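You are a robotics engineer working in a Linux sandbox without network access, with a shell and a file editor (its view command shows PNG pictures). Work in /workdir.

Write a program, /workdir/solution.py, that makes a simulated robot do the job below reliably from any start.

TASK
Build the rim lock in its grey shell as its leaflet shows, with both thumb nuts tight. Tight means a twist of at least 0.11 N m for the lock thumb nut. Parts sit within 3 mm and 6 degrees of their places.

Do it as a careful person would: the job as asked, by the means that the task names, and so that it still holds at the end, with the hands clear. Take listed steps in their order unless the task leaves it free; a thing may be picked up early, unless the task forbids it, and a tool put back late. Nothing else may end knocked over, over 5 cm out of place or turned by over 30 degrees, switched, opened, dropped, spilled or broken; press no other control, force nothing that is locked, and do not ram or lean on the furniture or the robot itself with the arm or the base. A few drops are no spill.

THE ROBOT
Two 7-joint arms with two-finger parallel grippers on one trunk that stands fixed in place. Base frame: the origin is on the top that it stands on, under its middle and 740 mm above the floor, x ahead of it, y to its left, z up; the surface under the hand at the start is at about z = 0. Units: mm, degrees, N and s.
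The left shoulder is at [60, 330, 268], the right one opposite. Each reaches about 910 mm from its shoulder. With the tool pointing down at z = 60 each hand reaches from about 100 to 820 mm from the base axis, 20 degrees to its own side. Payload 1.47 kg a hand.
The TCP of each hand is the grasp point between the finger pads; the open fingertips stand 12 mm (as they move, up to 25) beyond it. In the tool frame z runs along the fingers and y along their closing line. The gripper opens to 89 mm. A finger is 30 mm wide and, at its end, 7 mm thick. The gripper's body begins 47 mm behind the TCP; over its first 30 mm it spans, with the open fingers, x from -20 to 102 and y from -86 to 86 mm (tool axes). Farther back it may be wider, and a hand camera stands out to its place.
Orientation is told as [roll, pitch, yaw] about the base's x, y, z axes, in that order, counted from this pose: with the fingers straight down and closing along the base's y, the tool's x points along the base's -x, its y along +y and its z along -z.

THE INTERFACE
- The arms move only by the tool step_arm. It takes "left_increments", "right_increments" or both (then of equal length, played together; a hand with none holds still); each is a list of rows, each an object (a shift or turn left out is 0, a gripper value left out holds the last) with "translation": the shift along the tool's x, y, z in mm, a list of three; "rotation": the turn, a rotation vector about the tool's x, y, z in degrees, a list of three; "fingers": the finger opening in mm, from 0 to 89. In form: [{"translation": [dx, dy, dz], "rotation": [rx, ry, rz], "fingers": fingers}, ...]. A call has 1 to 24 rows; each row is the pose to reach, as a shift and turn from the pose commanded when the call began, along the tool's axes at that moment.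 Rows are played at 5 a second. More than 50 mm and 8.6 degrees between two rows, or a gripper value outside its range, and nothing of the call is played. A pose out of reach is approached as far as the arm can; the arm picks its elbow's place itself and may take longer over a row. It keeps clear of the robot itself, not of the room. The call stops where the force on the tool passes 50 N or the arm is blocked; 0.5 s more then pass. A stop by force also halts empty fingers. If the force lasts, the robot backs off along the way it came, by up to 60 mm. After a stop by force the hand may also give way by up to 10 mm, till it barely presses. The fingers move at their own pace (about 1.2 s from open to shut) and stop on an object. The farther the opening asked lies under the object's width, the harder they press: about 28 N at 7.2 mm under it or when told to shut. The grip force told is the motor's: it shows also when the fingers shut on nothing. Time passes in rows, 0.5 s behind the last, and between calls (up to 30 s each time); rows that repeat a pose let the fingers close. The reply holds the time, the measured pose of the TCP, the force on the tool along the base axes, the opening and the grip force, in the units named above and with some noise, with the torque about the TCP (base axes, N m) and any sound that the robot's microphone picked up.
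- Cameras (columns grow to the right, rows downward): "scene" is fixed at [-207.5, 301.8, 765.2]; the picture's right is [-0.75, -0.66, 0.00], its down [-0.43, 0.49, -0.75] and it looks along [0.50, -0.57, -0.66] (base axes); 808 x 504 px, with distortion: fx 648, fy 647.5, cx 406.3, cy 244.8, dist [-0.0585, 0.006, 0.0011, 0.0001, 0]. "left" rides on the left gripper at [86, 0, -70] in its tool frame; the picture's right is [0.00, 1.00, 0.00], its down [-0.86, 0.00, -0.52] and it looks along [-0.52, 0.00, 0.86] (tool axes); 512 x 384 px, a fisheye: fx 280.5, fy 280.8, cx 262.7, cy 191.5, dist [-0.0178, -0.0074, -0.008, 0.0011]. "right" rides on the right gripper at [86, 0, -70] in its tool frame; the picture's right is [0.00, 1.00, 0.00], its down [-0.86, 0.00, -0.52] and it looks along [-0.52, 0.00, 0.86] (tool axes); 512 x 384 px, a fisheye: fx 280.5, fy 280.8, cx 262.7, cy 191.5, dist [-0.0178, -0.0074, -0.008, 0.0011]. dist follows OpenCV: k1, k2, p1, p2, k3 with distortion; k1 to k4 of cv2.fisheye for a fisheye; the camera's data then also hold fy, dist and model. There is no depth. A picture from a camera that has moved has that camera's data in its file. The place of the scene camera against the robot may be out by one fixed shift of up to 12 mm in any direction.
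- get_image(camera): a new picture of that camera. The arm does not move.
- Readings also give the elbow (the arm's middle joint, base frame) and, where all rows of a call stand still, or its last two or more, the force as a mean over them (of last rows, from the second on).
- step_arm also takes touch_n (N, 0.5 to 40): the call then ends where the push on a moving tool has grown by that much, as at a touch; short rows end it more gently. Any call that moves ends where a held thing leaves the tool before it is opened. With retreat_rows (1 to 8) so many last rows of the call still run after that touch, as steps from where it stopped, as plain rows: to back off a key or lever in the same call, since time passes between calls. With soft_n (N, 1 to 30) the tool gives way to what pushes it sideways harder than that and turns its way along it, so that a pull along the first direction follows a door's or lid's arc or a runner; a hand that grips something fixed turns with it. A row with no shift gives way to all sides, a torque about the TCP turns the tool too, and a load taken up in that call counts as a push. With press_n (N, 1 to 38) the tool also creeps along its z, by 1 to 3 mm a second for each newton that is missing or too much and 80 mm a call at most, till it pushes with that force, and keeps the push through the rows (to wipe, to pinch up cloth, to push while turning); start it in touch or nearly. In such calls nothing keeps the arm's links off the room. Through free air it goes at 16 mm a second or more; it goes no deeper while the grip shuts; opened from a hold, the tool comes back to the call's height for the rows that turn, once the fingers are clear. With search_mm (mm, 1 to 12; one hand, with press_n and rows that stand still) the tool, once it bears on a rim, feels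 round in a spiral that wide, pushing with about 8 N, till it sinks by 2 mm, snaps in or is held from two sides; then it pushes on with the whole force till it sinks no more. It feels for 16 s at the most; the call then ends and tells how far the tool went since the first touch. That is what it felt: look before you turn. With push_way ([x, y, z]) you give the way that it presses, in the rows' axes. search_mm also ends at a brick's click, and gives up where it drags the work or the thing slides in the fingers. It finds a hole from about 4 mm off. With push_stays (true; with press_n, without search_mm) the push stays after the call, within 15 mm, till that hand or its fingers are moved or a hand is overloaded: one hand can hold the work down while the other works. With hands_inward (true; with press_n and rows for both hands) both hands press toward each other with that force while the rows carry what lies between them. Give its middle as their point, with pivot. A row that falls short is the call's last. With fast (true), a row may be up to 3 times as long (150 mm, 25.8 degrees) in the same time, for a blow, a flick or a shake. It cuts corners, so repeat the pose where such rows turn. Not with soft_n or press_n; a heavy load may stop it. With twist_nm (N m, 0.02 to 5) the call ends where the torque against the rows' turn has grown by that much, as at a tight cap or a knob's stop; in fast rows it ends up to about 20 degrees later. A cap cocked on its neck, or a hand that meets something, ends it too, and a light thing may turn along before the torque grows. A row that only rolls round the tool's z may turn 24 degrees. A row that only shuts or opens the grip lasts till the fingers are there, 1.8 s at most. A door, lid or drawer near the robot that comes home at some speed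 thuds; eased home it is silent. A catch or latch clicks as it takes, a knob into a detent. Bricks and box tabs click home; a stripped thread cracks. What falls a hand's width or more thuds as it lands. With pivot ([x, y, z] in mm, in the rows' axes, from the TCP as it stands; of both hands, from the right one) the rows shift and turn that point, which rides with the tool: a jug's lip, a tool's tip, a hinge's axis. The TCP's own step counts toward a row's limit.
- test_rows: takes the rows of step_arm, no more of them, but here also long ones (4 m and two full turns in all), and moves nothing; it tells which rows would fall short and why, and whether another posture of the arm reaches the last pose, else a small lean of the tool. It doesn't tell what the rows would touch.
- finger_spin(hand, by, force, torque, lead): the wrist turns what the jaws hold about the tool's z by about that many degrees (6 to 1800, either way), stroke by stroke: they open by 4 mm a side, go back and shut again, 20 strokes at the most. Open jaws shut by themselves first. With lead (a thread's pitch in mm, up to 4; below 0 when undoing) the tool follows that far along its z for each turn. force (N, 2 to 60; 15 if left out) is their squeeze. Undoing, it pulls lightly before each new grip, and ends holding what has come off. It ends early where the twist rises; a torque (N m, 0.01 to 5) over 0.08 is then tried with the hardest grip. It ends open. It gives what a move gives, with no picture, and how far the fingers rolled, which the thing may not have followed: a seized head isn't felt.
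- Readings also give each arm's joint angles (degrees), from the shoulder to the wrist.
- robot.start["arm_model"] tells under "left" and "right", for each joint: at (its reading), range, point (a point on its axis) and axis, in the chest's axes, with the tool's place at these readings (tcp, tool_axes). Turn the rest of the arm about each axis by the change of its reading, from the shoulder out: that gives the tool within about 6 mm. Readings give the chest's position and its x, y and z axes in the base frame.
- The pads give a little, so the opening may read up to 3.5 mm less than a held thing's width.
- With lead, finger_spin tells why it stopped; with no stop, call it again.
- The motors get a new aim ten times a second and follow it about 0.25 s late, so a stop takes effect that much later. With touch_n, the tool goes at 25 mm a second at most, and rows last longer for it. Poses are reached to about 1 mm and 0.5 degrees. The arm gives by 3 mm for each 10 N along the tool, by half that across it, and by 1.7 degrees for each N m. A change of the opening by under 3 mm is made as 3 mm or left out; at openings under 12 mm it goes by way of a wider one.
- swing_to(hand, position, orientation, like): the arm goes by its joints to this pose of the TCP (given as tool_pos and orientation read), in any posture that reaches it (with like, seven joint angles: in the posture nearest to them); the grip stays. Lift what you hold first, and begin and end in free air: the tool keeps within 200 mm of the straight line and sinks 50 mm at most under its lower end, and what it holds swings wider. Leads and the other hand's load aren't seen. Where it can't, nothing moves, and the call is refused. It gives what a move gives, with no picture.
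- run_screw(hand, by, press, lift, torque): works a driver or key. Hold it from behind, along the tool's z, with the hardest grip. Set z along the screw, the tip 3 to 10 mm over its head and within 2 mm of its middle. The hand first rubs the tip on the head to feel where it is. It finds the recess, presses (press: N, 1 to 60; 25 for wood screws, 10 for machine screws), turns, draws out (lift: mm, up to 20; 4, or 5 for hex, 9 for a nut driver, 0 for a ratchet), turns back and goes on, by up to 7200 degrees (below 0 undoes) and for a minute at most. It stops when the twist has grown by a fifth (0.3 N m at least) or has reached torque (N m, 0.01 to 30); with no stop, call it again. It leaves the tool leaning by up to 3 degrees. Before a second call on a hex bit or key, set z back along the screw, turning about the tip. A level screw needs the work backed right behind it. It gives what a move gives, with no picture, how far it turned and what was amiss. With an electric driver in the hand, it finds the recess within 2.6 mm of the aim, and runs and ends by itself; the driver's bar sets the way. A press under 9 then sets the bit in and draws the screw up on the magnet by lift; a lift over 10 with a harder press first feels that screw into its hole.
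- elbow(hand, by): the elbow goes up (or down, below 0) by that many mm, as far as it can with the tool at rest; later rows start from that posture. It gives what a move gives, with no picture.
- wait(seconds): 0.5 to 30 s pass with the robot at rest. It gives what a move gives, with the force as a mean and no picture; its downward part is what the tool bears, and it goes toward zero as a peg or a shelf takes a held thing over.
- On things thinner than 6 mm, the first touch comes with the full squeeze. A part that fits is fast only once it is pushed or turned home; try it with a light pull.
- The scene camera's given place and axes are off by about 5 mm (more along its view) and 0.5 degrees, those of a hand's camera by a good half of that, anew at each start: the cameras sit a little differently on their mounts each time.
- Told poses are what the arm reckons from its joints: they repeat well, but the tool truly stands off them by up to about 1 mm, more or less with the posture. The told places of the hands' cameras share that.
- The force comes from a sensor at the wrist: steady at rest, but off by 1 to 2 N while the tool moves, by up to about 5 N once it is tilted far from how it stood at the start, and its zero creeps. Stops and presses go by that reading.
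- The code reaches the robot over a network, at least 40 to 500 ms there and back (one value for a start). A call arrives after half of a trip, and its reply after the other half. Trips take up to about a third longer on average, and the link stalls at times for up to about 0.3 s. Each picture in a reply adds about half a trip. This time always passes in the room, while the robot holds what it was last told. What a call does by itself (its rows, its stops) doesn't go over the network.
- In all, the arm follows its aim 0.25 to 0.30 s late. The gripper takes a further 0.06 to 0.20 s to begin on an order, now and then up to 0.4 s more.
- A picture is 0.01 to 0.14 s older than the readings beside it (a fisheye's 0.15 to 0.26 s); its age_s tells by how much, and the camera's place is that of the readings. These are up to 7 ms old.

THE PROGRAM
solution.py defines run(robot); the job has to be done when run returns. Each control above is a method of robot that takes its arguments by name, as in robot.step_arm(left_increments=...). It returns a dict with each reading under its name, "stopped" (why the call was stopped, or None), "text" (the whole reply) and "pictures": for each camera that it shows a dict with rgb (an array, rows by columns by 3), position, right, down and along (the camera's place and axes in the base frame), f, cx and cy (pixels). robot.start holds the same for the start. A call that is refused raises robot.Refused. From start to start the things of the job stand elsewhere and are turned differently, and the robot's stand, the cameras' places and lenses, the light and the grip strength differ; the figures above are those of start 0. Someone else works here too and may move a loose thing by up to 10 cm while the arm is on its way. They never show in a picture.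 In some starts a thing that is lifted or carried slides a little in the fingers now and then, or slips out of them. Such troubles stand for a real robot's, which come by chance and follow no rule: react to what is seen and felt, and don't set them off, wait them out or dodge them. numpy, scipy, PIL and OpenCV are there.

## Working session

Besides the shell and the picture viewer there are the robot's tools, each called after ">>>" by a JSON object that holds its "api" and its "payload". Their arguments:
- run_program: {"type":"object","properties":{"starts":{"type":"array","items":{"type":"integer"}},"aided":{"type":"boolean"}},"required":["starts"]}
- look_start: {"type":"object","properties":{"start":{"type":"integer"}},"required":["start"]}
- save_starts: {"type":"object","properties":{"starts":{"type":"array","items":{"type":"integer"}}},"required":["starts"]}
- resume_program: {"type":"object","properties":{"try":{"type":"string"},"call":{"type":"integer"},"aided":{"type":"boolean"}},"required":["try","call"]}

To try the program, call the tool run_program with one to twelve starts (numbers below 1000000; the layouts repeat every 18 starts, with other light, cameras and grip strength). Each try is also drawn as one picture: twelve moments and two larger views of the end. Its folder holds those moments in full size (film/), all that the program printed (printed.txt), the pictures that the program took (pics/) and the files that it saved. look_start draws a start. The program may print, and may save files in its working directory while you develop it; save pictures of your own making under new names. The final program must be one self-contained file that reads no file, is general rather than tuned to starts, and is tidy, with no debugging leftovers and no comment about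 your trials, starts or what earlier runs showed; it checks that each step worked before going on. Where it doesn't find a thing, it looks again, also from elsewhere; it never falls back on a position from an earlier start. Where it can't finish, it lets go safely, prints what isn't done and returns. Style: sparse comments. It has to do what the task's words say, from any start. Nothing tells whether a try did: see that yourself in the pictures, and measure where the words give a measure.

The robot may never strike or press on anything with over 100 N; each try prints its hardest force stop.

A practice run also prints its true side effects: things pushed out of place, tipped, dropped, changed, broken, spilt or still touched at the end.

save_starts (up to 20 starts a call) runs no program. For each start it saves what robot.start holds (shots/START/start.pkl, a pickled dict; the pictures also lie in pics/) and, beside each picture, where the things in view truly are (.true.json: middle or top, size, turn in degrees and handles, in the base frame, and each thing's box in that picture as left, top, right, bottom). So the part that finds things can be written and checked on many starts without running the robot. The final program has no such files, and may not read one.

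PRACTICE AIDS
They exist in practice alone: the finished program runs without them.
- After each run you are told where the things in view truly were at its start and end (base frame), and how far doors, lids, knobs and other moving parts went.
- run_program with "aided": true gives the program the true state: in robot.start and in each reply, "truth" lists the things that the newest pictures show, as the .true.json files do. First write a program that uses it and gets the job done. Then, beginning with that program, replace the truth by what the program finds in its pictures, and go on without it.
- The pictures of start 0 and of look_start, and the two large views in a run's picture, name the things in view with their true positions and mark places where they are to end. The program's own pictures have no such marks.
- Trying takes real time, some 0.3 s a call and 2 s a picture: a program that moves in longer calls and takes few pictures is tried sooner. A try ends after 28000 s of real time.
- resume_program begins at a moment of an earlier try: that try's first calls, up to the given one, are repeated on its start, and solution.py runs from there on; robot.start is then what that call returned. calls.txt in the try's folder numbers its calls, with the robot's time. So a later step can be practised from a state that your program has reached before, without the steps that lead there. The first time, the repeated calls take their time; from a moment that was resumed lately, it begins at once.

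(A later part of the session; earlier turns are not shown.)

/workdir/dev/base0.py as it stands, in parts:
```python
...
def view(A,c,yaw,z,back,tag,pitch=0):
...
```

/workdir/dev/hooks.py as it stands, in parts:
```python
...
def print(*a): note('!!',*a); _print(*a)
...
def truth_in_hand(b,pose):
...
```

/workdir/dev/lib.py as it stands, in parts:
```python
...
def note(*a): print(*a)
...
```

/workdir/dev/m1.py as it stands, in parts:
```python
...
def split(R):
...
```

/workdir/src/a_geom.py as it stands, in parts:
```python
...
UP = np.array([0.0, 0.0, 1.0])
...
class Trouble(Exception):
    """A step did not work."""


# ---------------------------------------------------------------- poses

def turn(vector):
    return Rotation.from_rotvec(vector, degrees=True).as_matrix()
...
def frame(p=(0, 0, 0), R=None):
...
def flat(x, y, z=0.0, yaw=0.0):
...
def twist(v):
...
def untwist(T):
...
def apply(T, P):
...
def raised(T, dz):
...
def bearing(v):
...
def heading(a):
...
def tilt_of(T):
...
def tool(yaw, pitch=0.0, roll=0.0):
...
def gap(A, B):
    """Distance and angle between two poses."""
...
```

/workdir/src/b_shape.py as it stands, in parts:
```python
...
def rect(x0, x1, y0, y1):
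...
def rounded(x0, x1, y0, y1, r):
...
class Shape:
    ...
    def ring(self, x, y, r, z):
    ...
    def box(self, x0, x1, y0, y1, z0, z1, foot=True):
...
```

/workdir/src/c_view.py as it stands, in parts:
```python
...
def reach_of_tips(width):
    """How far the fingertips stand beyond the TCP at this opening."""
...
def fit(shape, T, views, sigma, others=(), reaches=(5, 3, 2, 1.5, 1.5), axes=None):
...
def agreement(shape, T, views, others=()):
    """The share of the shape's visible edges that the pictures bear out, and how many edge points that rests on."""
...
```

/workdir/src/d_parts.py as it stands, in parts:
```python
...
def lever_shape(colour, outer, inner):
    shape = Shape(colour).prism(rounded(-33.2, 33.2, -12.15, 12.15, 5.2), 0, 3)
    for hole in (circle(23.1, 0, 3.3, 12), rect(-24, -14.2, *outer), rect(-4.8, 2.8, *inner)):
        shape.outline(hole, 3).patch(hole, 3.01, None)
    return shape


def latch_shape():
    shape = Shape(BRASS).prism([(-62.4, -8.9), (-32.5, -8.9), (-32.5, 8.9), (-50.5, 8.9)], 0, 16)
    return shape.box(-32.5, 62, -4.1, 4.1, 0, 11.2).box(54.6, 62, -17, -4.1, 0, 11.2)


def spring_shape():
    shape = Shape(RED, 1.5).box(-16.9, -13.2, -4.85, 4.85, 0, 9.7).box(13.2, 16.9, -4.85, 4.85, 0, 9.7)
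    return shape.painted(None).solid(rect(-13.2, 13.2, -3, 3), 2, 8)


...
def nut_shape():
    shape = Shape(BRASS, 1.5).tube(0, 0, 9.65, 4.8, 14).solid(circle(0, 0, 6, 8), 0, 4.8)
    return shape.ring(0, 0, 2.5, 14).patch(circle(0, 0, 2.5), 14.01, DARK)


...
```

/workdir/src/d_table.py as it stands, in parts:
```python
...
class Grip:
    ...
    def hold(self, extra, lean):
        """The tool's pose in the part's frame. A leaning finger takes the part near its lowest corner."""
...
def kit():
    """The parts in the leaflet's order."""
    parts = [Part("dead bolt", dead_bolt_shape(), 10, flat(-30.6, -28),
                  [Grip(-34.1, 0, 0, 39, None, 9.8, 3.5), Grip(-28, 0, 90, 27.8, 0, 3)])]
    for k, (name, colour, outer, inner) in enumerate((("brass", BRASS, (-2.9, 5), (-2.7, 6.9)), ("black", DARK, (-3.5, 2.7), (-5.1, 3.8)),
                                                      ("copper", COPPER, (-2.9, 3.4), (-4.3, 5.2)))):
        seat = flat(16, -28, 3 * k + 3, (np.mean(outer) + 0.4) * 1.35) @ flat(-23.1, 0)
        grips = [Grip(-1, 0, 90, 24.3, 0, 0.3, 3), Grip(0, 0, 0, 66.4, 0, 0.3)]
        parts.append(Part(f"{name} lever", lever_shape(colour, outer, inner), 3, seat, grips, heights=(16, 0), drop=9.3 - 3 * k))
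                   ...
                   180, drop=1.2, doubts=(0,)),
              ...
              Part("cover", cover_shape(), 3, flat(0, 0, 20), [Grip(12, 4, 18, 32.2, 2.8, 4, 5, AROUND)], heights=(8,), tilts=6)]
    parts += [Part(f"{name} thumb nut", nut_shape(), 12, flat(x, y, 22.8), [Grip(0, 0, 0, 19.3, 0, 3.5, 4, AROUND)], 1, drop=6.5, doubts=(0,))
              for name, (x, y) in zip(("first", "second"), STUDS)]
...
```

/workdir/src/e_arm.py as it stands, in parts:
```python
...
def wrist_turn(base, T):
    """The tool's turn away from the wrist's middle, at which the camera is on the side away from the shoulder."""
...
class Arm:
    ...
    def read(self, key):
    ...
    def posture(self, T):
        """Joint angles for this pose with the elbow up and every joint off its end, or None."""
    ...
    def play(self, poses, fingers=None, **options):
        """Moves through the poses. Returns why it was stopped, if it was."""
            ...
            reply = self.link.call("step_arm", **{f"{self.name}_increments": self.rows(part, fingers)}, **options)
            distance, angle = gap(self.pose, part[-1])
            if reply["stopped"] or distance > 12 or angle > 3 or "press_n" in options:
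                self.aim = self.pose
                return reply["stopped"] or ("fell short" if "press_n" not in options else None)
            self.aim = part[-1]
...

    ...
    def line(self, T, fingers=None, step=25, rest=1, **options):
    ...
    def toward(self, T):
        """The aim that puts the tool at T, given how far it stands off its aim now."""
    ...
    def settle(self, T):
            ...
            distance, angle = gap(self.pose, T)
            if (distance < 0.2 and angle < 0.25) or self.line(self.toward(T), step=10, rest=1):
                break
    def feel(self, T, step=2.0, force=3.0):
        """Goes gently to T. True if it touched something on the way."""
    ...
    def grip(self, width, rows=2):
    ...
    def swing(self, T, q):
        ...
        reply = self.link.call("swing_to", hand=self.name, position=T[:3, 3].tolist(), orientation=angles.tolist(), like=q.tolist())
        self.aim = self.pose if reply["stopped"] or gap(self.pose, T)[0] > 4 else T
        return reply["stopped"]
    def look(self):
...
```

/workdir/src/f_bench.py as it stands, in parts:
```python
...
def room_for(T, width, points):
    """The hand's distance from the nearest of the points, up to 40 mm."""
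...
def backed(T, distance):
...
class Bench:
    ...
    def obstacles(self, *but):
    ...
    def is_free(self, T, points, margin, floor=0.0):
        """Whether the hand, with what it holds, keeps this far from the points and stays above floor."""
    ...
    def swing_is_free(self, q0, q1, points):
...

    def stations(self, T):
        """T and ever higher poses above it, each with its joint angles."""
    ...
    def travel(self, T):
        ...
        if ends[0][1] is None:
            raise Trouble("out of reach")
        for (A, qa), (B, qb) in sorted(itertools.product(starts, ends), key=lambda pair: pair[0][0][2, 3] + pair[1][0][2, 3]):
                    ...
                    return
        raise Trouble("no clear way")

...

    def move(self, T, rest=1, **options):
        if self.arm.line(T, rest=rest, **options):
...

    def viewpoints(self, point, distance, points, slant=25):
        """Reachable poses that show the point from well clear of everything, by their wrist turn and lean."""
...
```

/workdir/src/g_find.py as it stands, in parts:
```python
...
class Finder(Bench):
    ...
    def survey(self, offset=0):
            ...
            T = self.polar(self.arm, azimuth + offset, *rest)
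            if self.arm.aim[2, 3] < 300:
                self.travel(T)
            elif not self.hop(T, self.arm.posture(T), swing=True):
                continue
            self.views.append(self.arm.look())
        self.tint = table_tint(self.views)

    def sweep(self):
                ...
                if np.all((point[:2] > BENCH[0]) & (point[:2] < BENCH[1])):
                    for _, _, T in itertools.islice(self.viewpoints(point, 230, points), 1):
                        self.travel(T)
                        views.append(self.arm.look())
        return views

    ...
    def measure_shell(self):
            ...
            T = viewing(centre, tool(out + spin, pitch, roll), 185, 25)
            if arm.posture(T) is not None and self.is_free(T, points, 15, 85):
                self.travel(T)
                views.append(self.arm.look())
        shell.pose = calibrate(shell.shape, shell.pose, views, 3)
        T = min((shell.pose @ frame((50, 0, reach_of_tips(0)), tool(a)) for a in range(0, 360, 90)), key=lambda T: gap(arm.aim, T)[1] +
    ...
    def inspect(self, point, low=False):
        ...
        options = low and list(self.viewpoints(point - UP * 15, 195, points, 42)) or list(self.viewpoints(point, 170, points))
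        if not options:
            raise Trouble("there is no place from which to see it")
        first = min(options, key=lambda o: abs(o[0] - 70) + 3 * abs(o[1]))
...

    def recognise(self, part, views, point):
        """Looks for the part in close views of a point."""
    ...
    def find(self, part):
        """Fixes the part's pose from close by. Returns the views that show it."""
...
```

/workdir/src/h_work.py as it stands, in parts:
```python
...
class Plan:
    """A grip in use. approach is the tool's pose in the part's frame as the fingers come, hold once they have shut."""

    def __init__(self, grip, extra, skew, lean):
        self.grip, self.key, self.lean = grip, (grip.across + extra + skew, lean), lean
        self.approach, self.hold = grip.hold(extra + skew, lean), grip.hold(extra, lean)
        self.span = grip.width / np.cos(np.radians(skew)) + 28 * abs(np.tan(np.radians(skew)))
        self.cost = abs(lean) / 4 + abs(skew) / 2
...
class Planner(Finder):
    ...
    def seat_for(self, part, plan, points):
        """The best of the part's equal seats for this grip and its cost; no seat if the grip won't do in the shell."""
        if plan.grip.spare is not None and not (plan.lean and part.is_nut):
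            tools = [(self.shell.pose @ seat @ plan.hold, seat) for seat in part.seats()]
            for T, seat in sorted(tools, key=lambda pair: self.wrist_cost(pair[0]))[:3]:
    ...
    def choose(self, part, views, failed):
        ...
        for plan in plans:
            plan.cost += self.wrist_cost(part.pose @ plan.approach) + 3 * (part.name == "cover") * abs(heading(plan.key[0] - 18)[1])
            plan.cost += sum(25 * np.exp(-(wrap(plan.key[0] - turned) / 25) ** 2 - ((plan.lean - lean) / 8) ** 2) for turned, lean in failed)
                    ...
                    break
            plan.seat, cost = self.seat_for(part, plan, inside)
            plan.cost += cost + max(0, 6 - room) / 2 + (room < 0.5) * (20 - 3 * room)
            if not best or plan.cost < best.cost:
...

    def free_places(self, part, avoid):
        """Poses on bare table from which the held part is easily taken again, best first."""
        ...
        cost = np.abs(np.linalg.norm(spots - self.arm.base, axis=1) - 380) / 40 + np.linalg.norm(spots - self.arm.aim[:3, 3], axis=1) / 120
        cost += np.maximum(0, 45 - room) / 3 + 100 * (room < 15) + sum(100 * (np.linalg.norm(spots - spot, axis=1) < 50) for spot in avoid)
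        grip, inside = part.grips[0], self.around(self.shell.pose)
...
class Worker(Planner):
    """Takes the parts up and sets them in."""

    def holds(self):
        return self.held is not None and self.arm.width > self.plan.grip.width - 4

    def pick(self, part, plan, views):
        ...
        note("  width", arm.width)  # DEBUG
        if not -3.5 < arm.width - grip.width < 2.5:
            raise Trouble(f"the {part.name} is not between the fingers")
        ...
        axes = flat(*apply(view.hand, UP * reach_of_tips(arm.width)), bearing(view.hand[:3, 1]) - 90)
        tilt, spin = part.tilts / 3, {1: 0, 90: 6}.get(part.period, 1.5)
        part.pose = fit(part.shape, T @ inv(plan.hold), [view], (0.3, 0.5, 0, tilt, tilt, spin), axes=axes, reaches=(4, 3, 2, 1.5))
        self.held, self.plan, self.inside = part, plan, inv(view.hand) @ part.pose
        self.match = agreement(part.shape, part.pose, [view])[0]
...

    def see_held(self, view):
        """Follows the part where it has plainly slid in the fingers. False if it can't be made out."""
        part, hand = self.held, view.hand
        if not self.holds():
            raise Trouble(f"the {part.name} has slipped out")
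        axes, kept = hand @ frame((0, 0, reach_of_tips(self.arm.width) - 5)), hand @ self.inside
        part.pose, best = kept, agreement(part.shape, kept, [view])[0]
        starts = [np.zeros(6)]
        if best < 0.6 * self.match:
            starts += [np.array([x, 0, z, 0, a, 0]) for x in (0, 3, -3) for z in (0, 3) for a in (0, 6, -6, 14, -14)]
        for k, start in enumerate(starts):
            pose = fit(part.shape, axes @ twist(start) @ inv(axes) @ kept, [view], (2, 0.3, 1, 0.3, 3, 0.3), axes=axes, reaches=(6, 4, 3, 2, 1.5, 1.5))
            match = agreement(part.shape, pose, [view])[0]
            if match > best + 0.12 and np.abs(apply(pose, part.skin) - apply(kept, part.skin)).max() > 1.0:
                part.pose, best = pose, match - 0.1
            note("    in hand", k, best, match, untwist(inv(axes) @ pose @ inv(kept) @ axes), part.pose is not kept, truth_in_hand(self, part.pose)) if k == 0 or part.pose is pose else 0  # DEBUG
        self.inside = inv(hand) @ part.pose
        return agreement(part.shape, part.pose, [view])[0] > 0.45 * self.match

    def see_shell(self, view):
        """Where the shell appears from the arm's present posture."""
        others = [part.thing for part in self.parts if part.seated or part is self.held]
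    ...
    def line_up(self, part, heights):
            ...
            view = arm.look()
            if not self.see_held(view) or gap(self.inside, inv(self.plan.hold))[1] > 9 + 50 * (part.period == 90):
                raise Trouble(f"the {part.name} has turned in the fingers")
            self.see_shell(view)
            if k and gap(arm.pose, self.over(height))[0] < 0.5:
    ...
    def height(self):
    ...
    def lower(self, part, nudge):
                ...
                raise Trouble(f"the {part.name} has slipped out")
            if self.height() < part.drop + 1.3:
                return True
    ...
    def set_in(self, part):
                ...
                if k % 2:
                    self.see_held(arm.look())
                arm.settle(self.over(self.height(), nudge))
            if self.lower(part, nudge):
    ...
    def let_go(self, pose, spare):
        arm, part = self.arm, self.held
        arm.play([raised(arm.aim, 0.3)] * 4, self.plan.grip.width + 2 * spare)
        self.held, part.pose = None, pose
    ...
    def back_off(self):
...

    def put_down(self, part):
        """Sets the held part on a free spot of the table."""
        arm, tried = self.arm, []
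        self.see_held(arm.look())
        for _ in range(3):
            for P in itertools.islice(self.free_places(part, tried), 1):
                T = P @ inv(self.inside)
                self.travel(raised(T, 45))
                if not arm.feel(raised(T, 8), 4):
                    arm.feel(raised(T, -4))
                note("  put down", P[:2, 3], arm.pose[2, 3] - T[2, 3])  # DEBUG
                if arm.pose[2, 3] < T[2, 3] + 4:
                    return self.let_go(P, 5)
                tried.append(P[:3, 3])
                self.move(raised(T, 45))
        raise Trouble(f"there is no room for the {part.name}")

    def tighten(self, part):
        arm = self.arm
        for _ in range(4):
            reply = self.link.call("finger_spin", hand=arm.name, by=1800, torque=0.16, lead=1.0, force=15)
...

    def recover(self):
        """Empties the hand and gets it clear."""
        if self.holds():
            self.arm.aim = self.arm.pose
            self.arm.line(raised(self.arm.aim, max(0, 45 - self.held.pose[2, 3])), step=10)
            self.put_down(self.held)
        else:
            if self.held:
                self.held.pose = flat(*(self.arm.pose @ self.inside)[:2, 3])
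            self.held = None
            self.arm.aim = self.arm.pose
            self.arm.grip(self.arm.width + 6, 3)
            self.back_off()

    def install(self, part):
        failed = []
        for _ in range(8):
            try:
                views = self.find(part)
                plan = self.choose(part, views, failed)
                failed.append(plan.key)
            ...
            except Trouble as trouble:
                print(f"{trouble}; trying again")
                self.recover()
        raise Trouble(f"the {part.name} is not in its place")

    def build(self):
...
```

View /workdir/v/a.png

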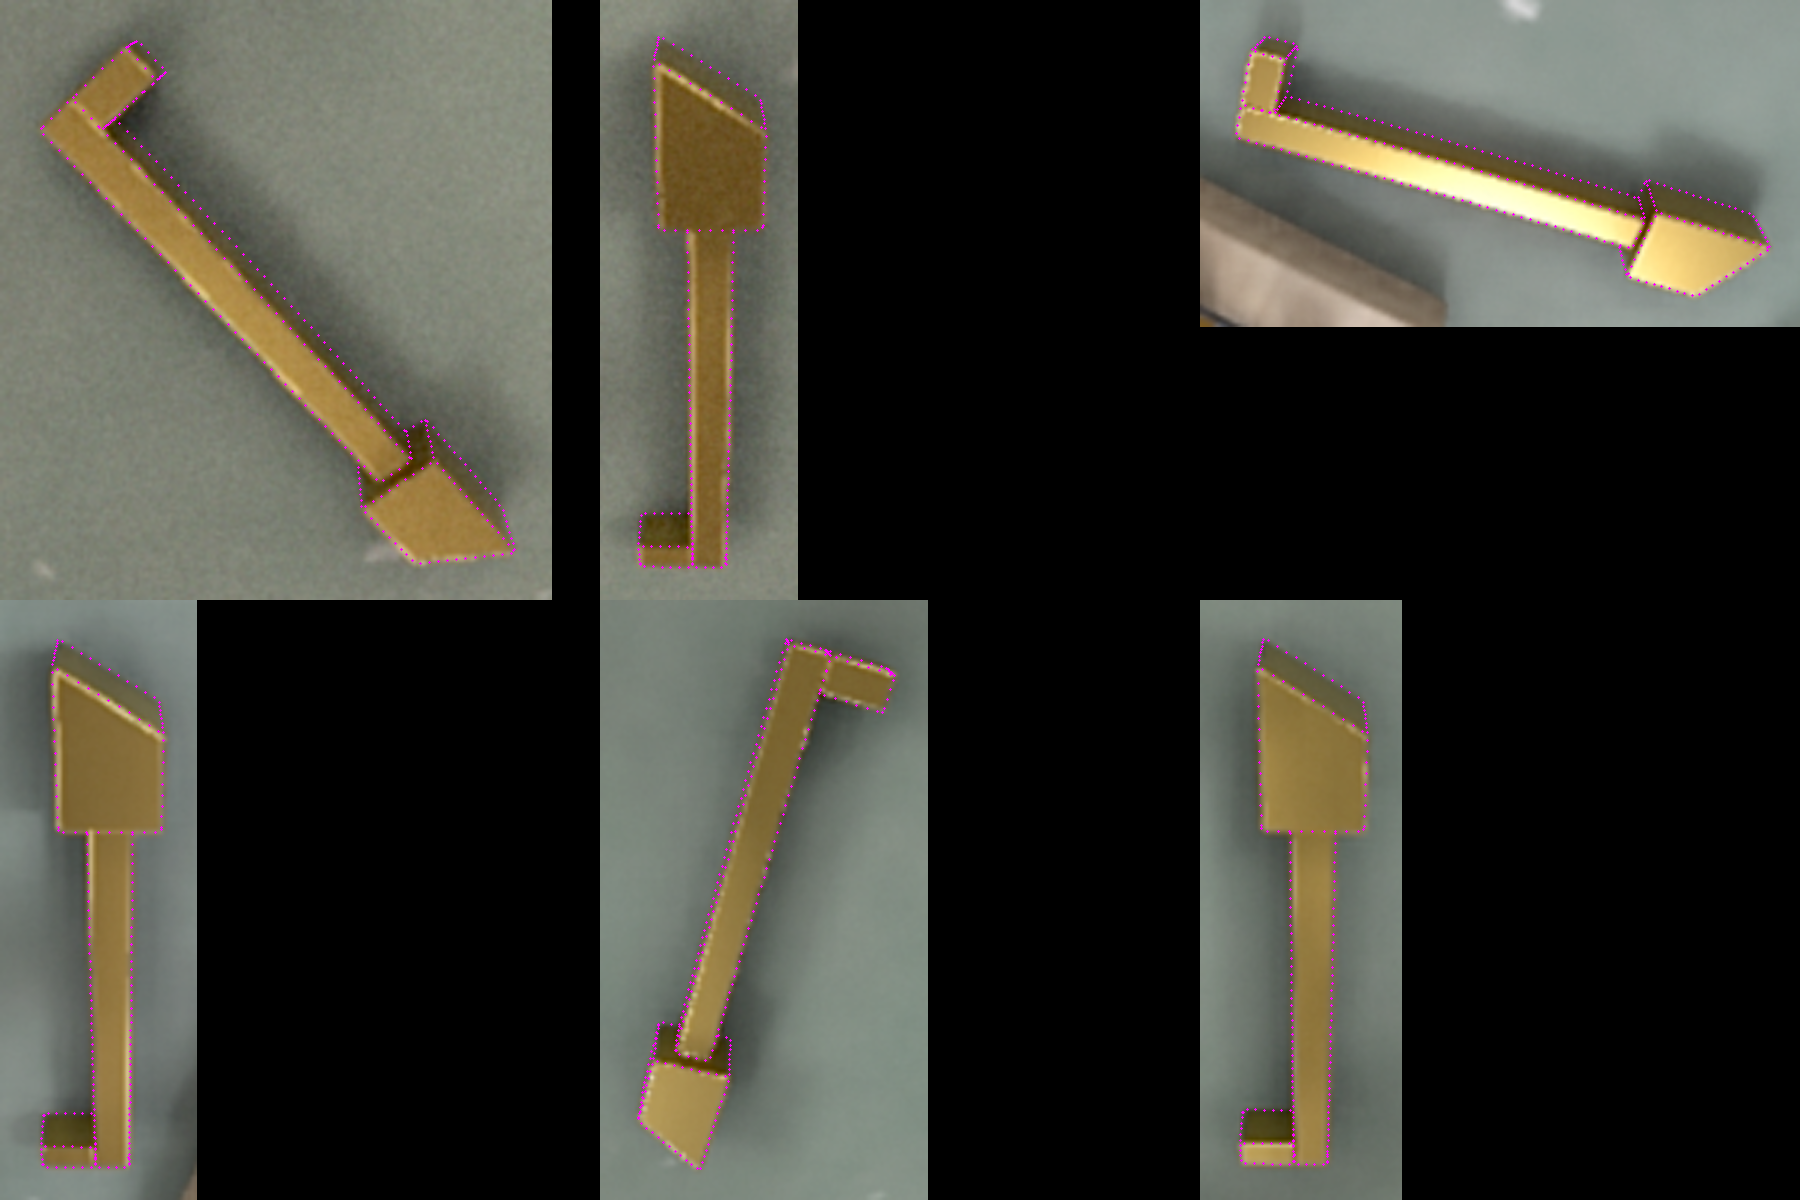

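```bash
cd /workdir && python - <<'E'
p='src/d_parts.py'; s=open(p).read()
s=s.replace("[(-62.4, -8.9), (-32.5, -8.9), (-32.5, 8.9), (-50.5, 8.9)], 0, 16)","[(-62.1, -8.9), (-32.3, -8.9), (-32.3, 8.9), (-50.4, 8.9)], 0, 16.5)")
s=s.replace("box(-32.5, 62, -4.1, 4.1, 0, 11.2).box(54.6, 62, -17, -4.1, 0, 11.2)","box(-32.3, 61.9, -4.05, 4.05, 0.4, 11.7).box(54.1, 61.9, -16.9, -4.05, 0.4, 11.7)")
s=s.replace("rounded(-33.2, 33.2, -12.15, 12.15, 5.2)","rounded(-33.15, 33.15, -12.1, 12.1, 5.2)").replace("rect(-24, -14.2, *outer), rect(-4.8, 2.8, *inner)","rect(-23.9, -14.25, *outer), rect(-4.7, 2.7, *inner)")
s=s.replace("box(-16.9, -13.2, -4.85, 4.85, 0, 9.7).box(13.2, 16.9, -4.85, 4.85, 0, 9.7)","box(-16.8, -13.2, -4.8, 4.8, 0, 9.6).box(13.2, 16.8, -4.8, 4.8, 0, 9.6)")
s=s.replace("shape.ring(0, 0, 2.5, 14)","shape.ring(0, 0, 2.2, 14)")
open(p,'w').write(s)
p='src/d_table.py'; s=open(p).read()
s=s.replace("(-2.9, 5), (-2.7, 6.9)","(-2.9, 4.9), (-2.6, 6.6)").replace("(-3.5, 2.7), (-5.1, 3.8)","(-3.7, 3.1), (-5.6, 3.9)").replace("1, drop=6.5,","1, drop=4.7,")
open(p,'w').write(s)

p='src/e_arm.py'; s=open(p).read()
s=s.replace("self.line(self.toward(T), step=10, rest=1):","self.line(self.toward(T), step=3, touch_n=8):")
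s=s.replace('''            distance, angle = gap(self.pose, part[-1])
''','''            distance, angle = gap(self.pose, part[-1])
            if (reply["stopped"] and "touch" not in reply["stopped"]) or "thud" in reply["text"] or (not reply["stopped"] and (distance > 12 or angle > 3)): note("  STOP", reply["stopped"], distance, angle, self.pose[:3, 3], self.width, [l for l in reply["text"].split("\\n") if "sound" in l or "thud" in l])  # DEBUG
''')
s=s.replace('''        self.aim = self.pose if reply["stopped"] or''','''        if reply["stopped"]: note("  SWING STOP", reply["stopped"], self.pose[:3, 3], self.width, [l for l in reply["text"].split("\\n") if "sound" in l or "thud" in l])  # DEBUG
        self.aim = self.pose if reply["stopped"] or''')
open(p,'w').write(s)

p='src/f_bench.py'; s=open(p).read()
a=s.index("    def stations(self, T):"); b=s.index("    def move(self")
s=s[:a]+'''    def stations(self, poses):
        return [(T, q) for T, q in ((T, self.arm.posture(T)) for T in poses) if q is not None]

    def shaft(self, T):
        """Poses straight behind T, along the fingers."""
        return self.stations(backed(T, (z - T[2, 3]) / -T[2, 2]) for z in (110, 150) if z > T[2, 3] + 10 and T[2, 2] < -0.6)

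    def heights(self, T):
        """Upright poses high above T, or as near that as the trunk allows."""
        base, spin = self.arm.base, wrist_turn(self.arm.base, T)
        azimuth, radius = bearing(T[:3, 3] - base), np.linalg.norm(T[:2, 3] - base[:2])
        return self.stations(frame(base + heading(a) * np.clip(radius, 240, 560 - z / 2) + UP * z, tool(a + 180 + spin))
                             for z in (200, 330) for a in {azimuth, min(azimuth, 50)})

    def travel(self, T):
        """Takes the hand to T, a pose in free air, by the lowest way that is clear."""
        arm, points = self.arm, self.obstacles()
        distance, angle = gap(arm.aim, T)
        if distance < 40 and angle < 12:
            return self.move(T)
        starts, ends, points = [(arm.aim, arm.joints)] + self.shaft(arm.aim), self.stations([T]), points[points[:, 2] > 25][::2]
        if not ends:
            raise Trouble("out of reach")
        here, there = self.heights(arm.aim), self.heights(T)
        is_clear = functools.cache(lambda q0, q1: self.swing_is_free(np.array(q0), np.array(q1), points))
        middles = [()] + [(high,) for high in here + there] + list(itertools.product(here, there))
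        routes = [(start, *middle, end) for start in starts for middle in middles for end in ends + self.shaft(T)]
        for route in sorted(routes, key=lambda route: sum(pose[2, 3] for pose, _ in route)):
            if all(is_clear(tuple(a[1]), tuple(b[1])) for a, b in itertools.pairwise(route)):
                if route[0] is not starts[0]:
                    self.move(route[0][0], rest=0)
                for pose, q in route[1:]:
                    if not self.hop(pose, q):
                        raise Trouble("the arm can't swing that way")
                return self.move(T) if gap(arm.aim, T)[0] > 1 else None
        raise Trouble("no clear way")

    def hop(self, T, q):
        try:
            if self.arm.swing(T, q):
                raise Trouble("stopped on the way")
        except self.link.robot.Refused:
            return False
        return True

'''+s[b:]
s=s.replace('raise Trouble("out of reach")','raise NoWay("out of reach")').replace('raise Trouble("no clear way")','raise NoWay("no clear way")').replace('''raise Trouble("the arm can't swing that way")''','''raise NoWay("the arm can't swing that way")''')
s=s.replace('''    def viewpoints(self''','''    def views_from(self, poses):
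        """Views from those of the poses that the hand can get to."""
        for T in poses:
            try:
                self.travel(T)
            except NoWay:
                continue
            yield self.arm.look()

    def viewpoints(self''')
open(p,'w').write(s)
p='src/a_geom.py'; s=open(p).read()
s=s.replace('''    """A step did not work."""
''','''    """A step did not work."""


class NoWay(Trouble):
    """The arm can't get there."""
''')
open(p,'w').write(s)

p='src/g_find.py'; s=open(p).read()
s=s.replace('''            if self.arm.aim[2, 3] < 300:
                self.travel(T)
            elif not self.hop(T, self.arm.posture(T), swing=True):
                continue
            self.views.append(self.arm.look())
''','''            if self.arm.aim[2, 3] < 300:
                self.views += self.views_from([T])
            elif self.hop(T, self.arm.posture(T)):
                self.views.append(self.arm.look())
''')
s=s.replace('''                    for _, _, T in itertools.islice(self.viewpoints(point, 230, points), 1):
                        self.travel(T)
                        views.append(self.arm.look())
''','''                    views += itertools.islice(self.views_from(T for _, _, T in self.viewpoints(point, 230, points)), 1)
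''')
s=s.replace('''self.is_free(T, points, 15, 85):
                self.travel(T)
                views.append(self.arm.look())
''','''self.is_free(T, points, 15, 85):
                views += self.views_from([T])
''')
a=s.index('''        if not options:
            raise Trouble("there is no place'''); b=s.index("    def recognise(")
s=s[:a]+'''        side, views = 70 * np.sign(wrist_turn(self.arm.base, self.arm.aim) + 1e-6), []
        for spin in (side, -side):
            options.sort(key=lambda o: abs(o[0] - spin) + 3 * abs(o[1]) + 500 * (gap(o[2], self.arm.aim)[1] < 10) * len(views))
            views += itertools.islice(self.views_from(T for _, _, T in options), 1)
        if not views:
            raise NoWay("there is no place from which to see it")
        return views

'''+s[b:]
open(p,'w').write(s)

p='src/h_work.py'; s=open(p).read()
s=s.replace('''    """A grip in use. approach is the tool's pose in the part's frame as the fingers come, hold once they have shut."""''','''    """A grip in use. hold is the tool's pose in the part's frame."""''')
s=s.replace('''        self.grip, self.key, self.lean = grip, (grip.across + extra + skew, lean), lean
        self.approach, self.hold = grip.hold(extra + skew, lean), grip.hold(extra, lean)
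''','''        self.grip, self.key, self.lean, self.skew = grip, (grip.across + extra + skew, lean), lean, skew
        self.hold = grip.hold(extra + skew, lean)
''').replace("plan.approach","plan.hold")
s=s.replace("if plan.grip.spare is not None and not (plan.lean and part.is_nut):","if plan.grip.spare is not None and (part.period == 90 or not (plan.lean or plan.skew)):")
s=s.replace('''            plan.seat, cost = self.seat_for(part, plan, inside)
''','''            if (plan.lean or plan.skew) and room_for(plan.hold, plan.opening, part.skin) < 0.5:
                continue
            plan.seat, cost = self.seat_for(part, plan, inside)
''')
s=s.replace("if not -3.5 < arm.width - grip.width < 2.5:","if not grip.width - 3.5 < arm.width < plan.span + 2.5:")
a=s.index("        tilt, spin = part.tilts / 3,"); b=s.index("        self.held, self.plan, self.inside = part, plan, inv(view.hand)")
s=s[:a]+'''        tilt, spin = part.tilts / 3, {1: 0, 90: 6}.get(part.period, 1.5 + abs(plan.skew) / 4)
        poses = [fit(part.shape, axes @ flat(0, 0, 0, a) @ inv(axes) @ part.pose, [view], (0.3, 0.5, 0, tilt, tilt, spin), axes=axes,
                     reaches=(4, 3, 2, 1.5)) for a in {0, plan.skew / 2, plan.skew}]
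        part.pose = max(poses, key=lambda pose: agreement(part.shape, pose, [view])[0])
'''+s[b:]
a=s.index("    def see_held(self"); b=s.index("    def see_shell(")
s=s[:a]+'''    def see_held(self, view):
        """Follows the part where it has plainly slid in the fingers. False if it can't be made out."""
        part, hand = self.held, view.hand
        if not self.holds():
            raise Trouble(f"the {part.name} has slipped out")
        axes, kept = hand @ frame((0, 0, reach_of_tips(self.arm.width) - 5)), hand @ self.inside
        part.pose, best = kept, agreement(part.shape, kept, [view])[0]
        wide = part.length > 140
        sigma, reaches = ((3, 1, 2, 3, 3, 3), (12, 9, 6, 4, 3, 2, 1.5)) if wide else ((2, 0.3, 0.3, 0.3, 2, 0.3), (6, 4, 3, 2, 1.5, 1.5))
        for k, (z, x, a) in enumerate(itertools.product((0, 2, 4.5), (0, 3, -3), (0, 5, -5))):
            if k and best > 0.7 * self.match:
                break
            pose = fit(part.shape, axes @ twist(np.array([x, 0, z, 0, a, 0])) @ inv(axes) @ kept, [view], sigma, axes=axes, reaches=reaches)
            match = agreement(part.shape, pose, [view])[0]
            if match > max(best + 0.12, 0.8 * self.match * (k > 0)) and np.abs(apply(pose, part.skin) - apply(kept, part.skin)).max() > 1.2 - wide:
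                part.pose, best = pose, match
            note("    in hand", k, best, match, untwist(inv(axes) @ pose @ inv(kept) @ axes), part.pose is not kept, truth_in_hand(self, part.pose)) if k == 0 or part.pose is pose else 0  # DEBUG
        self.inside = inv(hand) @ part.pose
        return best > 0.5 * self.match

'''+s[b:]
s=s.replace('''            if not self.see_held(view) or gap(self.inside, inv(self.plan.hold))[1] > 9 + 50 * (part.period == 90):
                raise Trouble(f"the {part.name} has turned in the fingers")
            self.see_shell(view)''','''            self.watch(view)
            self.see_shell(view)''')
s=s.replace('''    def see_shell(self''','''    def watch(self, view):
        if not self.see_held(view) or abs(tilt_of(self.inside @ self.plan.hold)) > 7:
            raise Trouble(f"the {self.held.name} has turned in the fingers")

    def see_shell(self''')
s=s.replace("                    self.see_held(arm.look())\n                arm.settle","                    self.watch(arm.look())\n                arm.settle")
s=s.replace("if self.height() < part.drop + 1.3:","if self.height() < part.drop + 2.4:")
a=s.index("    def put_down(self"); b=s.index("    def tighten(")
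s=s[:a]+'''    def put_down(self, part):
        """Sets the held part on a free spot of the table."""
        arm = self.arm
        if not self.see_held(arm.look()) or tilt_of(self.inside @ self.plan.hold) > 12:
            self.inside = inv(self.plan.hold)
        for P in itertools.islice(self.free_places(part), 6):
            T = raised(P, self.table) @ inv(self.inside)
            try:
                self.travel(raised(T, 45))
            except NoWay:
                continue
            if not arm.feel(raised(T, 10), 4):
                arm.feel(raised(T, -5))
            note("  put down", P[:2, 3], arm.pose[2, 3] - T[2, 3])  # DEBUG
            if arm.pose[2, 3] < T[2, 3] + 15:
                return self.let_go(P, 5)
            self.move(raised(T, 45))
        raise Trouble(f"there is no room for the {part.name}")

'''+s[b:]
s=s.replace("def free_places(self, part, avoid):","def free_places(self, part):").replace(" + sum(100 * (np.linalg.norm(spots - spot, axis=1) < 50) for spot in avoid)","")
s=s.replace("arm.play([raised(arm.aim, 0.3)] * 4, self.plan.grip.width + 2 * spare)","arm.play([raised(arm.aim, 0.3)] * 4, max(arm.width, self.plan.grip.width) + 2 * spare)")
s=s.replace('''            try:
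                views = self.find(part)''','''            try:
                self.recover()
                views = self.find(part)''').replace('''                print(f"{trouble}; trying again")
                self.recover()
''','''                print(f"{trouble}; trying again")
                self.upset = True
''')
a=s.index("    def recover(self)"); b=s.index("    def install(")
s=s[:a]+'''    def recover(self):
        """After a mishap, empties the hand and gets it clear."""
        arm = self.arm
        if not self.upset:
            return
        arm.aim = arm.pose
        if self.holds():
            arm.line(raised(arm.aim, max(0, 58 - (arm.aim @ self.inside)[2, 3])), step=10)
            self.put_down(self.held)
        else:
            if self.held:
                self.held.pose = flat(*(arm.pose @ self.inside)[:2, 3])
            self.held = None
            if arm.aim[2, 3] < 100:
                arm.grip(arm.width + 6, 3)
                self.back_off()
            arm.grip(89, 1)
        self.upset = False

'''+s[b:]
s=s.replace('''    """Takes the parts up and sets them in."""
''','''    """Takes the parts up and sets them in."""

    upset = False
''')
open(p,'w').write(s)
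E
./build.sh
```

```text
1588 solution.py
```

>>> {"api": "run_program", "payload": {"starts": [1,2,4,5,6,7,8,9], "aided": true}}

```text
start 1: the program ran to its end; ended at 1278 s after 645 calls; force stops 0; side effects: none; picture: runs/018_start1/film.png
truly, at the start (base frame, mm): dead bolt middle [376.0, 106.0, 9.0], turned 60.0 degrees; brass lock lever middle [325.0, -30.0, 18.0], turned -90.0 degrees; black lock lever middle [269.0, -21.0, 18.0], turned -92.0 degrees; copper lock lever middle [214.0, -24.0, 18.0], turned -81.0 degrees; latch bolt middle [417.0, -108.0, 9.0], turned -167.0 degrees; lock follower middle [149.0, -65.0, 10.0], turned 146.0 degrees; latch spring middle [216.0, -216.0, 5.0], turned -97.0 degrees; lock cover middle [377.0, -500.0, 20.0], turned -79.0 degrees; door knob middle [197.0, -139.0, 38.0], turned -85.0 degrees; lock thumb nut middle [119.0, -217.0, 7.0], turned -146.0 degrees; lock thumb nut middle [458.0, -293.0, 7.0], turned -113.0 degrees; rim lock leaflet middle [609.0, -335.0, 133.0], turned -86.0 degrees; brass cover plate middle [390.0, 315.0, 20.0], turned -90.0 degrees
truly, at the end (base frame, mm): dead bolt middle [322.0, -220.0, 31.0], turned -90.0 degrees; brass lock lever middle [321.0, -243.0, 27.0], turned -89.0 degrees; black lock lever middle [322.0, -243.0, 30.0], turned -90.0 degrees; copper lock lever middle [322.0, -243.0, 33.0], turned -89.0 degrees; latch bolt middle [379.0, -223.0, 31.0], turned -90.0 degrees; lock follower middle [360.0, -263.0, 32.0], turned -97.0 degrees; latch spring middle [383.0, -306.0, 27.0], turned -90.0 degrees; lock cover middle [350.0, -250.0, 50.0], turned -90.0 degrees; door knob middle [353.0, -262.0, 64.0], turned -98.0 degrees; lock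 thumb nut middle [353.0, -210.0, 52.0], turned 147.0 degrees; lock thumb nut middle [322.0, -308.0, 52.0], turned -169.0 degrees; rim lock leaflet middle [609.0, -335.0, 133.0], turned -86.0 degrees; black dimmer knob middle [225.0, 390.0, 17.0], turned -90.0 degrees

start 2: the program ran to its end; ended at 1301 s after 676 calls; force stops 0; side effects: none; picture: runs/018_start2/film.png
truly, at the start (base frame, mm): dead bolt middle [463.0, -216.0, 9.0], turned 107.0 degrees; brass lock lever middle [322.0, -33.0, 18.0], turned -88.0 degrees; black lock lever middle [266.0, -28.0, 18.0], turned -90.0 degrees; copper lock lever middle [215.0, -30.0, 18.0], turned -90.0 degrees; latch bolt middle [211.0, 122.0, 9.0], turned 147.0 degrees; lock follower middle [252.0, -354.0, 10.0], turned -141.0 degrees; latch spring middle [218.0, -297.0, 5.0], turned 170.0 degrees; lock cover middle [247.0, -556.0, 16.0], turned -5.0 degrees; door knob middle [460.0, -396.0, 38.0], turned 126.0 degrees; lock thumb nut middle [397.0, -615.0, 7.0], turned -155.0 degrees; lock thumb nut middle [138.0, -232.0, 7.0], turned 47.0 degrees; rim lock leaflet middle [626.0, -241.0, 133.0], turned -90.0 degrees
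truly, at the end (base frame, mm): dead bolt middle [322.0, -220.0, 31.0], turned -90.0 degrees; brass lock lever middle [322.0, -244.0, 27.0], turned -91.0 degrees; black lock lever middle [322.0, -243.0, 30.0], turned -89.0 degrees; copper lock lever middle [322.0, -243.0, 33.0], turned -89.0 degrees; latch bolt middle [379.0, -223.0, 31.0], turned -90.0 degrees; lock follower middle [361.0, -263.0, 32.0], turned -94.0 degrees; latch spring middle [383.0, -305.0, 27.0], turned 91.0 degrees; lock cover middle [351.0, -250.0, 50.0], turned -90.0 degrees; door knob middle [354.0, -262.0, 64.0], turned 173.0 degrees; lock thumb nut middle [322.0, -308.0, 52.0], turned -123.0 degrees; lock thumb nut middle [353.0, -210.0, 52.0], turned 28.0 degrees; rim lock leaflet middle [626.0, -241.0, 133.0], turned -90.0 degrees; black dimmer knob middle [225.0, 390.0, 17.0], turned -90.0 degrees

start 4: the program ran to its end; ended at 1127 s after 618 calls; force stops 0; side effects: none; picture: runs/018_start4/film.png
truly, at the start (base frame, mm): dead bolt middle [381.0, 56.0, 9.0], turned -177.0 degrees; brass lock lever middle [315.0, -27.0, 18.0], turned -93.0 degrees; black lock lever middle [265.0, -32.0, 18.0], turned -84.0 degrees; copper lock lever middle [216.0, -27.0, 18.0], turned -83.0 degrees; latch bolt middle [425.0, -47.0, 9.0], turned 58.0 degrees; lock follower middle [439.0, -398.0, 10.0], turned 119.0 degrees; latch spring middle [298.0, -414.0, 5.0], turned 165.0 degrees; lock cover middle [389.0, -539.0, 17.0], turned 12.0 degrees; door knob middle [163.0, -206.0, 38.0], turned -74.0 degrees; lock thumb nut middle [244.0, -162.0, 7.0], turned -25.0 degrees; lock thumb nut middle [211.0, -288.0, 7.0], turned 52.0 degrees; rim lock leaflet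 middle [613.0, -294.0, 133.0], turned -90.0 degrees; brass cover plate middle [390.0, 315.0, 20.0], turned -90.0 degrees
truly, at the end (base frame, mm): dead bolt middle [322.0, -219.0, 31.0], turned -90.0 degrees; brass lock lever middle [321.0, -243.0, 27.0], turned -87.0 degrees; black lock lever middle [322.0, -243.0, 30.0], turned -90.0 degrees; copper lock lever middle [322.0, -242.0, 33.0], turned -89.0 degrees; latch bolt middle [379.0, -225.0, 31.0], turned -90.0 degrees; lock follower middle [361.0, -264.0, 32.0], turned -102.0 degrees; latch spring middle [383.0, -306.0, 27.0], turned -91.0 degrees; lock cover middle [350.0, -251.0, 50.0], turned -90.0 degrees; door knob middle [354.0, -262.0, 64.0], turned -103.0 degrees; lock thumb nut middle [353.0, -210.0, 52.0], turned -19.0 degrees; lock thumb nut middle [322.0, -308.0, 52.0], turned 31.0 degrees; rim lock leaflet middle [613.0, -294.0, 133.0], turned -90.0 degrees; black dimmer knob middle [225.0, 390.0, 17.0], turned -90.0 degrees
the second thumb nut is not between the fingers; trying again

start 5: the program ran to its end; ended at 1208 s after 615 calls; force stops 0; side effects: none; picture: runs/018_start5/film.png
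truly, at the start (base frame, mm): dead bolt middle [371.0, 168.0, 9.0], turned 15.0 degrees; brass lock lever middle [120.0, 31.0, 18.0], turned 2.0 degrees; black lock lever middle [132.0, -37.0, 18.0], turned 10.0 degrees; copper lock lever middle [130.0, -85.0, 18.0], turned 0.0 degrees; latch bolt middle [66.0, 132.0, 9.0], turned -30.0 degrees; lock follower middle [187.0, 165.0, 10.0], turned 61.0 degrees; latch spring middle [577.0, -140.0, 5.0], turned -166.0 degrees; lock cover middle [670.0, 76.0, 15.0], turned 56.0 degrees; door knob middle [355.0, -182.0, 38.0], turned 29.0 degrees; lock thumb nut middle [509.0, 42.0, 7.0], turned -141.0 degrees; lock thumb nut middle [459.0, -65.0, 7.0], turned 122.0 degrees; rim lock leaflet middle [363.0, 320.0, 133.0], turned 2.0 degrees
truly, at the end (base frame, mm): dead bolt middle [319.0, 22.0, 31.0], turned 0.0 degrees; brass lock lever middle [343.0, 21.0, 27.0], turned 2.0 degrees; black lock lever middle [343.0, 22.0, 30.0], turned 0.0 degrees; copper lock lever middle [343.0, 22.0, 33.0], turned 1.0 degrees; latch bolt middle [324.0, 79.0, 31.0], turned 0.0 degrees; lock follower middle [362.0, 61.0, 32.0], turned -1.0 degrees; latch spring middle [407.0, 83.0, 27.0], turned 180.0 degrees; lock cover middle [350.0, 51.0, 50.0], turned 0.0 degrees; door knob middle [362.0, 54.0, 64.0], turned 87.0 degrees; lock thumb nut middle [408.0, 22.0, 52.0], turned -152.0 degrees; lock thumb nut middle [310.0, 53.0, 52.0], turned 89.0 degrees; rim lock leaflet middle [363.0, 320.0, 133.0], turned 2.0 degrees
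the copper lever is not between the fingers; trying again

start 6: the program ran to its end; ended at 648 s after 418 calls; force stops 0; side effects: none; picture: runs/018_start6/film.png
truly, at the start (base frame, mm): dead bolt middle [82.0, -156.0, 9.0], turned 68.0 degrees; brass lock lever middle [327.0, -130.0, 18.0], turned -83.0 degrees; black lock lever middle [273.0, -127.0, 18.0], turned -93.0 degrees; copper lock lever middle [215.0, -130.0, 18.0], turned -90.0 degrees; latch bolt middle [388.0, -12.0, 9.0], turned 176.0 degrees; lock follower middle [210.0, -205.0, 10.0], turned -109.0 degrees; latch spring middle [452.0, -322.0, 5.0], turned 83.0 degrees; lock cover middle [359.0, -634.0, 18.0], turned 38.0 degrees; door knob middle [231.0, -351.0, 38.0], turned 84.0 degrees; lock thumb nut middle [224.0, -408.0, 7.0], turned -86.0 degrees; lock thumb nut middle [241.0, -461.0, 7.0], turned -9.0 degrees; rim lock leaflet middle [602.0, -324.0, 133.0], turned -85.0 degrees; brass cover plate middle [390.0, 215.0, 20.0], turned -90.0 degrees
truly, at the end (base frame, mm): dead bolt middle [322.0, -319.0, 31.0], turned -90.0 degrees; brass lock lever middle [320.0, -343.0, 27.0], turned -88.0 degrees; black lock lever middle [343.0, -340.0, 34.0], turned -83.0 degrees; copper lock lever middle [215.0, -130.0, 18.0], turned -90.0 degrees; latch bolt middle [388.0, -12.0, 9.0], turned 176.0 degrees; lock follower middle [210.0, -205.0, 10.0], turned -109.0 degrees; latch spring middle [452.0, -322.0, 5.0], turned 83.0 degrees; lock cover middle [359.0, -634.0, 18.0], turned 38.0 degrees; door knob middle [231.0, -351.0, 38.0], turned 84.0 degrees; lock thumb nut middle [224.0, -408.0, 7.0], turned -86.0 degrees; lock thumb nut middle [241.0,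 -461.0, 7.0], turned -9.0 degrees
no clear way; trying again
stopped on the way; trying again
there is no place from which to see it; trying again
there is no place from which to see it; trying again
there is no place from which to see it; trying again
there is no place from which to see it; trying again
there is no place from which to see it; trying again
there is no place from which to see it; trying again
there is no place from which to see it; trying again
Not done: the black lever is not in its place.

start 7: the program ran to its end; ended at 504 s after 296 calls; force stops 0; side effects: none; picture: runs/018_start7/film.png
truly, at the start (base frame, mm): dead bolt middle [340.0, -95.0, 9.0], turned 116.0 degrees; brass lock lever middle [272.0, -128.0, 18.0], turned -83.0 degrees; black lock lever middle [225.0, -128.0, 18.0], turned -92.0 degrees; copper lock lever middle [177.0, -128.0, 18.0], turned -84.0 degrees; latch bolt middle [413.0, -243.0, 9.0], turned 102.0 degrees; lock follower middle [145.0, -413.0, 10.0], turned 16.0 degrees; latch spring middle [56.0, -93.0, 5.0], turned -28.0 degrees; lock cover middle [369.0, -673.0, 15.0], turned -76.0 degrees; door knob middle [397.0, -448.0, 38.0], turned 153.0 degrees; lock thumb nut middle [192.0, -239.0, 7.0], turned -70.0 degrees; lock thumb nut middle [436.0, -374.0, 7.0], turned 14.0 degrees; rim lock leaflet middle [565.0, -342.0, 133.0], turned -89.0 degrees; brass cover plate middle [340.0, 215.0, 20.0], turned -90.0 degrees
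truly, at the end (base frame, mm): dead bolt middle [156.0, 41.0, 9.0], turned 80.0 degrees; brass lock lever middle [272.0, -128.0, 18.0], turned -83.0 degrees; black lock lever middle [225.0, -128.0, 18.0], turned -92.0 degrees; copper lock lever middle [177.0, -128.0, 18.0], turned -84.0 degrees; latch bolt middle [413.0, -243.0, 9.0], turned 102.0 degrees; lock follower middle [145.0, -413.0, 10.0], turned 16.0 degrees; latch spring middle [56.0, -93.0, 5.0], turned -28.0 degrees; lock cover middle [369.0, -673.0, 15.0], turned -76.0 degrees; door knob middle [397.0, -448.0, 38.0], turned 153.0 degrees; lock thumb nut middle [192.0, -239.0, 7.0], turned -70.0 degrees; lock thumb nut middle [436.0, -374.0, 7.0], turned 14.0 degrees; yellow dimmer knob middle [175.0, 186.0, 17.0], turned -90.0 degrees; blue dimmer knob middle [175.0, 238.0, 17.0], turned -90.0 degrees; brass cover plate middle [340.0, 215.0, 20.0], turned -90.0 degrees; black dimmer knob middle [175.0, 290.0, 17.0], turned -90.0 degrees
the dead bolt is not between the fingers; trying again
Not done: the dead bolt is not in its place.

start 8: the program ran to its end; ended at 476 s after 335 calls; force stops 0; side effects: none; picture: runs/018_start8/film.png
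truly, at the start (base frame, mm): dead bolt middle [268.0, 77.0, 9.0], turned 158.0 degrees; brass lock lever middle [318.0, -30.0, 18.0], turned -85.0 degrees; black lock lever middle [272.0, -37.0, 18.0], turned -88.0 degrees; copper lock lever middle [222.0, -37.0, 18.0], turned -75.0 degrees; latch bolt middle [509.0, 117.0, 9.0], turned 5.0 degrees; lock follower middle [105.0, -408.0, 10.0], turned -179.0 degrees; latch spring middle [137.0, -244.0, 5.0], turned -172.0 degrees; lock cover middle [429.0, -541.0, 16.0], turned -3.0 degrees; door knob middle [250.0, -383.0, 38.0], turned 104.0 degrees; lock thumb nut middle [467.0, -185.0, 7.0], turned 57.0 degrees; lock thumb nut middle [317.0, -437.0, 7.0], turned 84.0 degrees; rim lock leaflet middle [610.0, -232.0, 133.0], turned -85.0 degrees
truly, at the end (base frame, mm): dead bolt middle [322.0, -219.0, 31.0], turned -90.0 degrees; brass lock lever middle [321.0, -243.0, 27.0], turned -89.0 degrees; black lock lever middle [322.0, -243.0, 30.0], turned -90.0 degrees; copper lock lever middle [321.0, -243.0, 33.0], turned -89.0 degrees; latch bolt middle [379.0, -224.0, 31.0], turned -90.0 degrees; lock follower middle [105.0, -408.0, 10.0], turned -179.0 degrees; latch spring middle [138.0, 40.0, 5.0], turned -101.0 degrees; lock cover middle [429.0, -541.0, 16.0], turned -3.0 degrees; door knob middle [250.0, -383.0, 38.0], turned 104.0 degrees; lock thumb nut middle [467.0, -185.0, 7.0], turned 57.0 degrees; lock thumb nut middle [317.0, -437.0, 7.0], turned 84.0 degrees; yellow dimmer knob middle [225.0, 286.0, 17.0], turned -90.0 degrees; blue dimmer knob middle [225.0, 338.0, 17.0], turned -90.0 degrees; black dimmer knob middle [225.0, 390.0, 17.0], turned -90.0 degrees; brass cover plate middle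 [390.0, 315.0, 20.0], turned -90.0 degrees
stopped on the way; trying again
stopped on the way; trying again
stopped on the way; trying again
stopped on the way; trying again
stopped on the way; trying again
stopped on the way; trying again
stopped on the way; trying again
Not done: the latch spring is not in its place.

start 9: the program ran to its end; ended at 377 s after 242 calls; force stops 0; side effects: none; picture: runs/018_start9/film.png
truly, at the start (base frame, mm): dead bolt middle [428.0, -48.0, 9.0], turned 29.0 degrees; brass lock lever middle [318.0, -222.0, 18.0], turned -79.0 degrees; black lock lever middle [259.0, -222.0, 18.0], turned -84.0 degrees; copper lock lever middle [211.0, -239.0, 18.0], turned -85.0 degrees; latch bolt middle [236.0, -108.0, 9.0], turned 76.0 degrees; lock follower middle [175.0, -475.0, 10.0], turned -33.0 degrees; latch spring middle [138.0, -545.0, 5.0], turned -167.0 degrees; lock cover middle [400.0, -675.0, 20.0], turned -90.0 degrees; door knob middle [56.0, -602.0, 38.0], turned -135.0 degrees; lock thumb nut middle [481.0, -725.0, 7.0], turned -95.0 degrees; lock thumb nut middle [216.0, -530.0, 7.0], turned -76.0 degrees; brass cover plate middle [390.0, 115.0, 20.0], turned -90.0 degrees; yellow dimmer knob middle [225.0, 86.0, 17.0], turned -90.0 degrees; blue dimmer knob middle [225.0, 138.0, 17.0], turned -90.0 degrees
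truly, at the end (base frame, mm): dead bolt middle [102.0, 130.0, 9.0], turned 40.0 degrees; brass lock lever middle [318.0, -222.0, 18.0], turned -79.0 degrees; black lock lever middle [259.0, -222.0, 18.0], turned -84.0 degrees; copper lock lever middle [211.0, -239.0, 18.0], turned -85.0 degrees; latch bolt middle [236.0, -108.0, 9.0], turned 76.0 degrees; lock follower middle [175.0, -475.0, 10.0], turned -33.0 degrees; latch spring middle [138.0, -545.0, 5.0], turned -167.0 degrees; lock cover middle [400.0, -675.0, 20.0], turned -90.0 degrees; door knob middle [56.0, -602.0, 38.0], turned -135.0 degrees; lock thumb nut middle [481.0, -725.0, 7.0], turned -95.0 degrees; lock thumb nut middle [216.0, -530.0, 7.0], turned -76.0 degrees; yellow dimmer knob middle [225.0, 86.0, 17.0], turned -90.0 degrees; blue dimmer knob middle [225.0, 138.0, 17.0], turned -90.0 degrees; black dimmer knob middle [225.0, 190.0, 17.0], turned -90.0 degrees; brass cover plate middle [390.0, 115.0, 20.0], turned -90.0 degrees
the dead bolt is not between the fingers; trying again
no clear way; trying again
no clear way; trying again
no clear way; trying again
Not done: the dead bolt is not in its place.
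```

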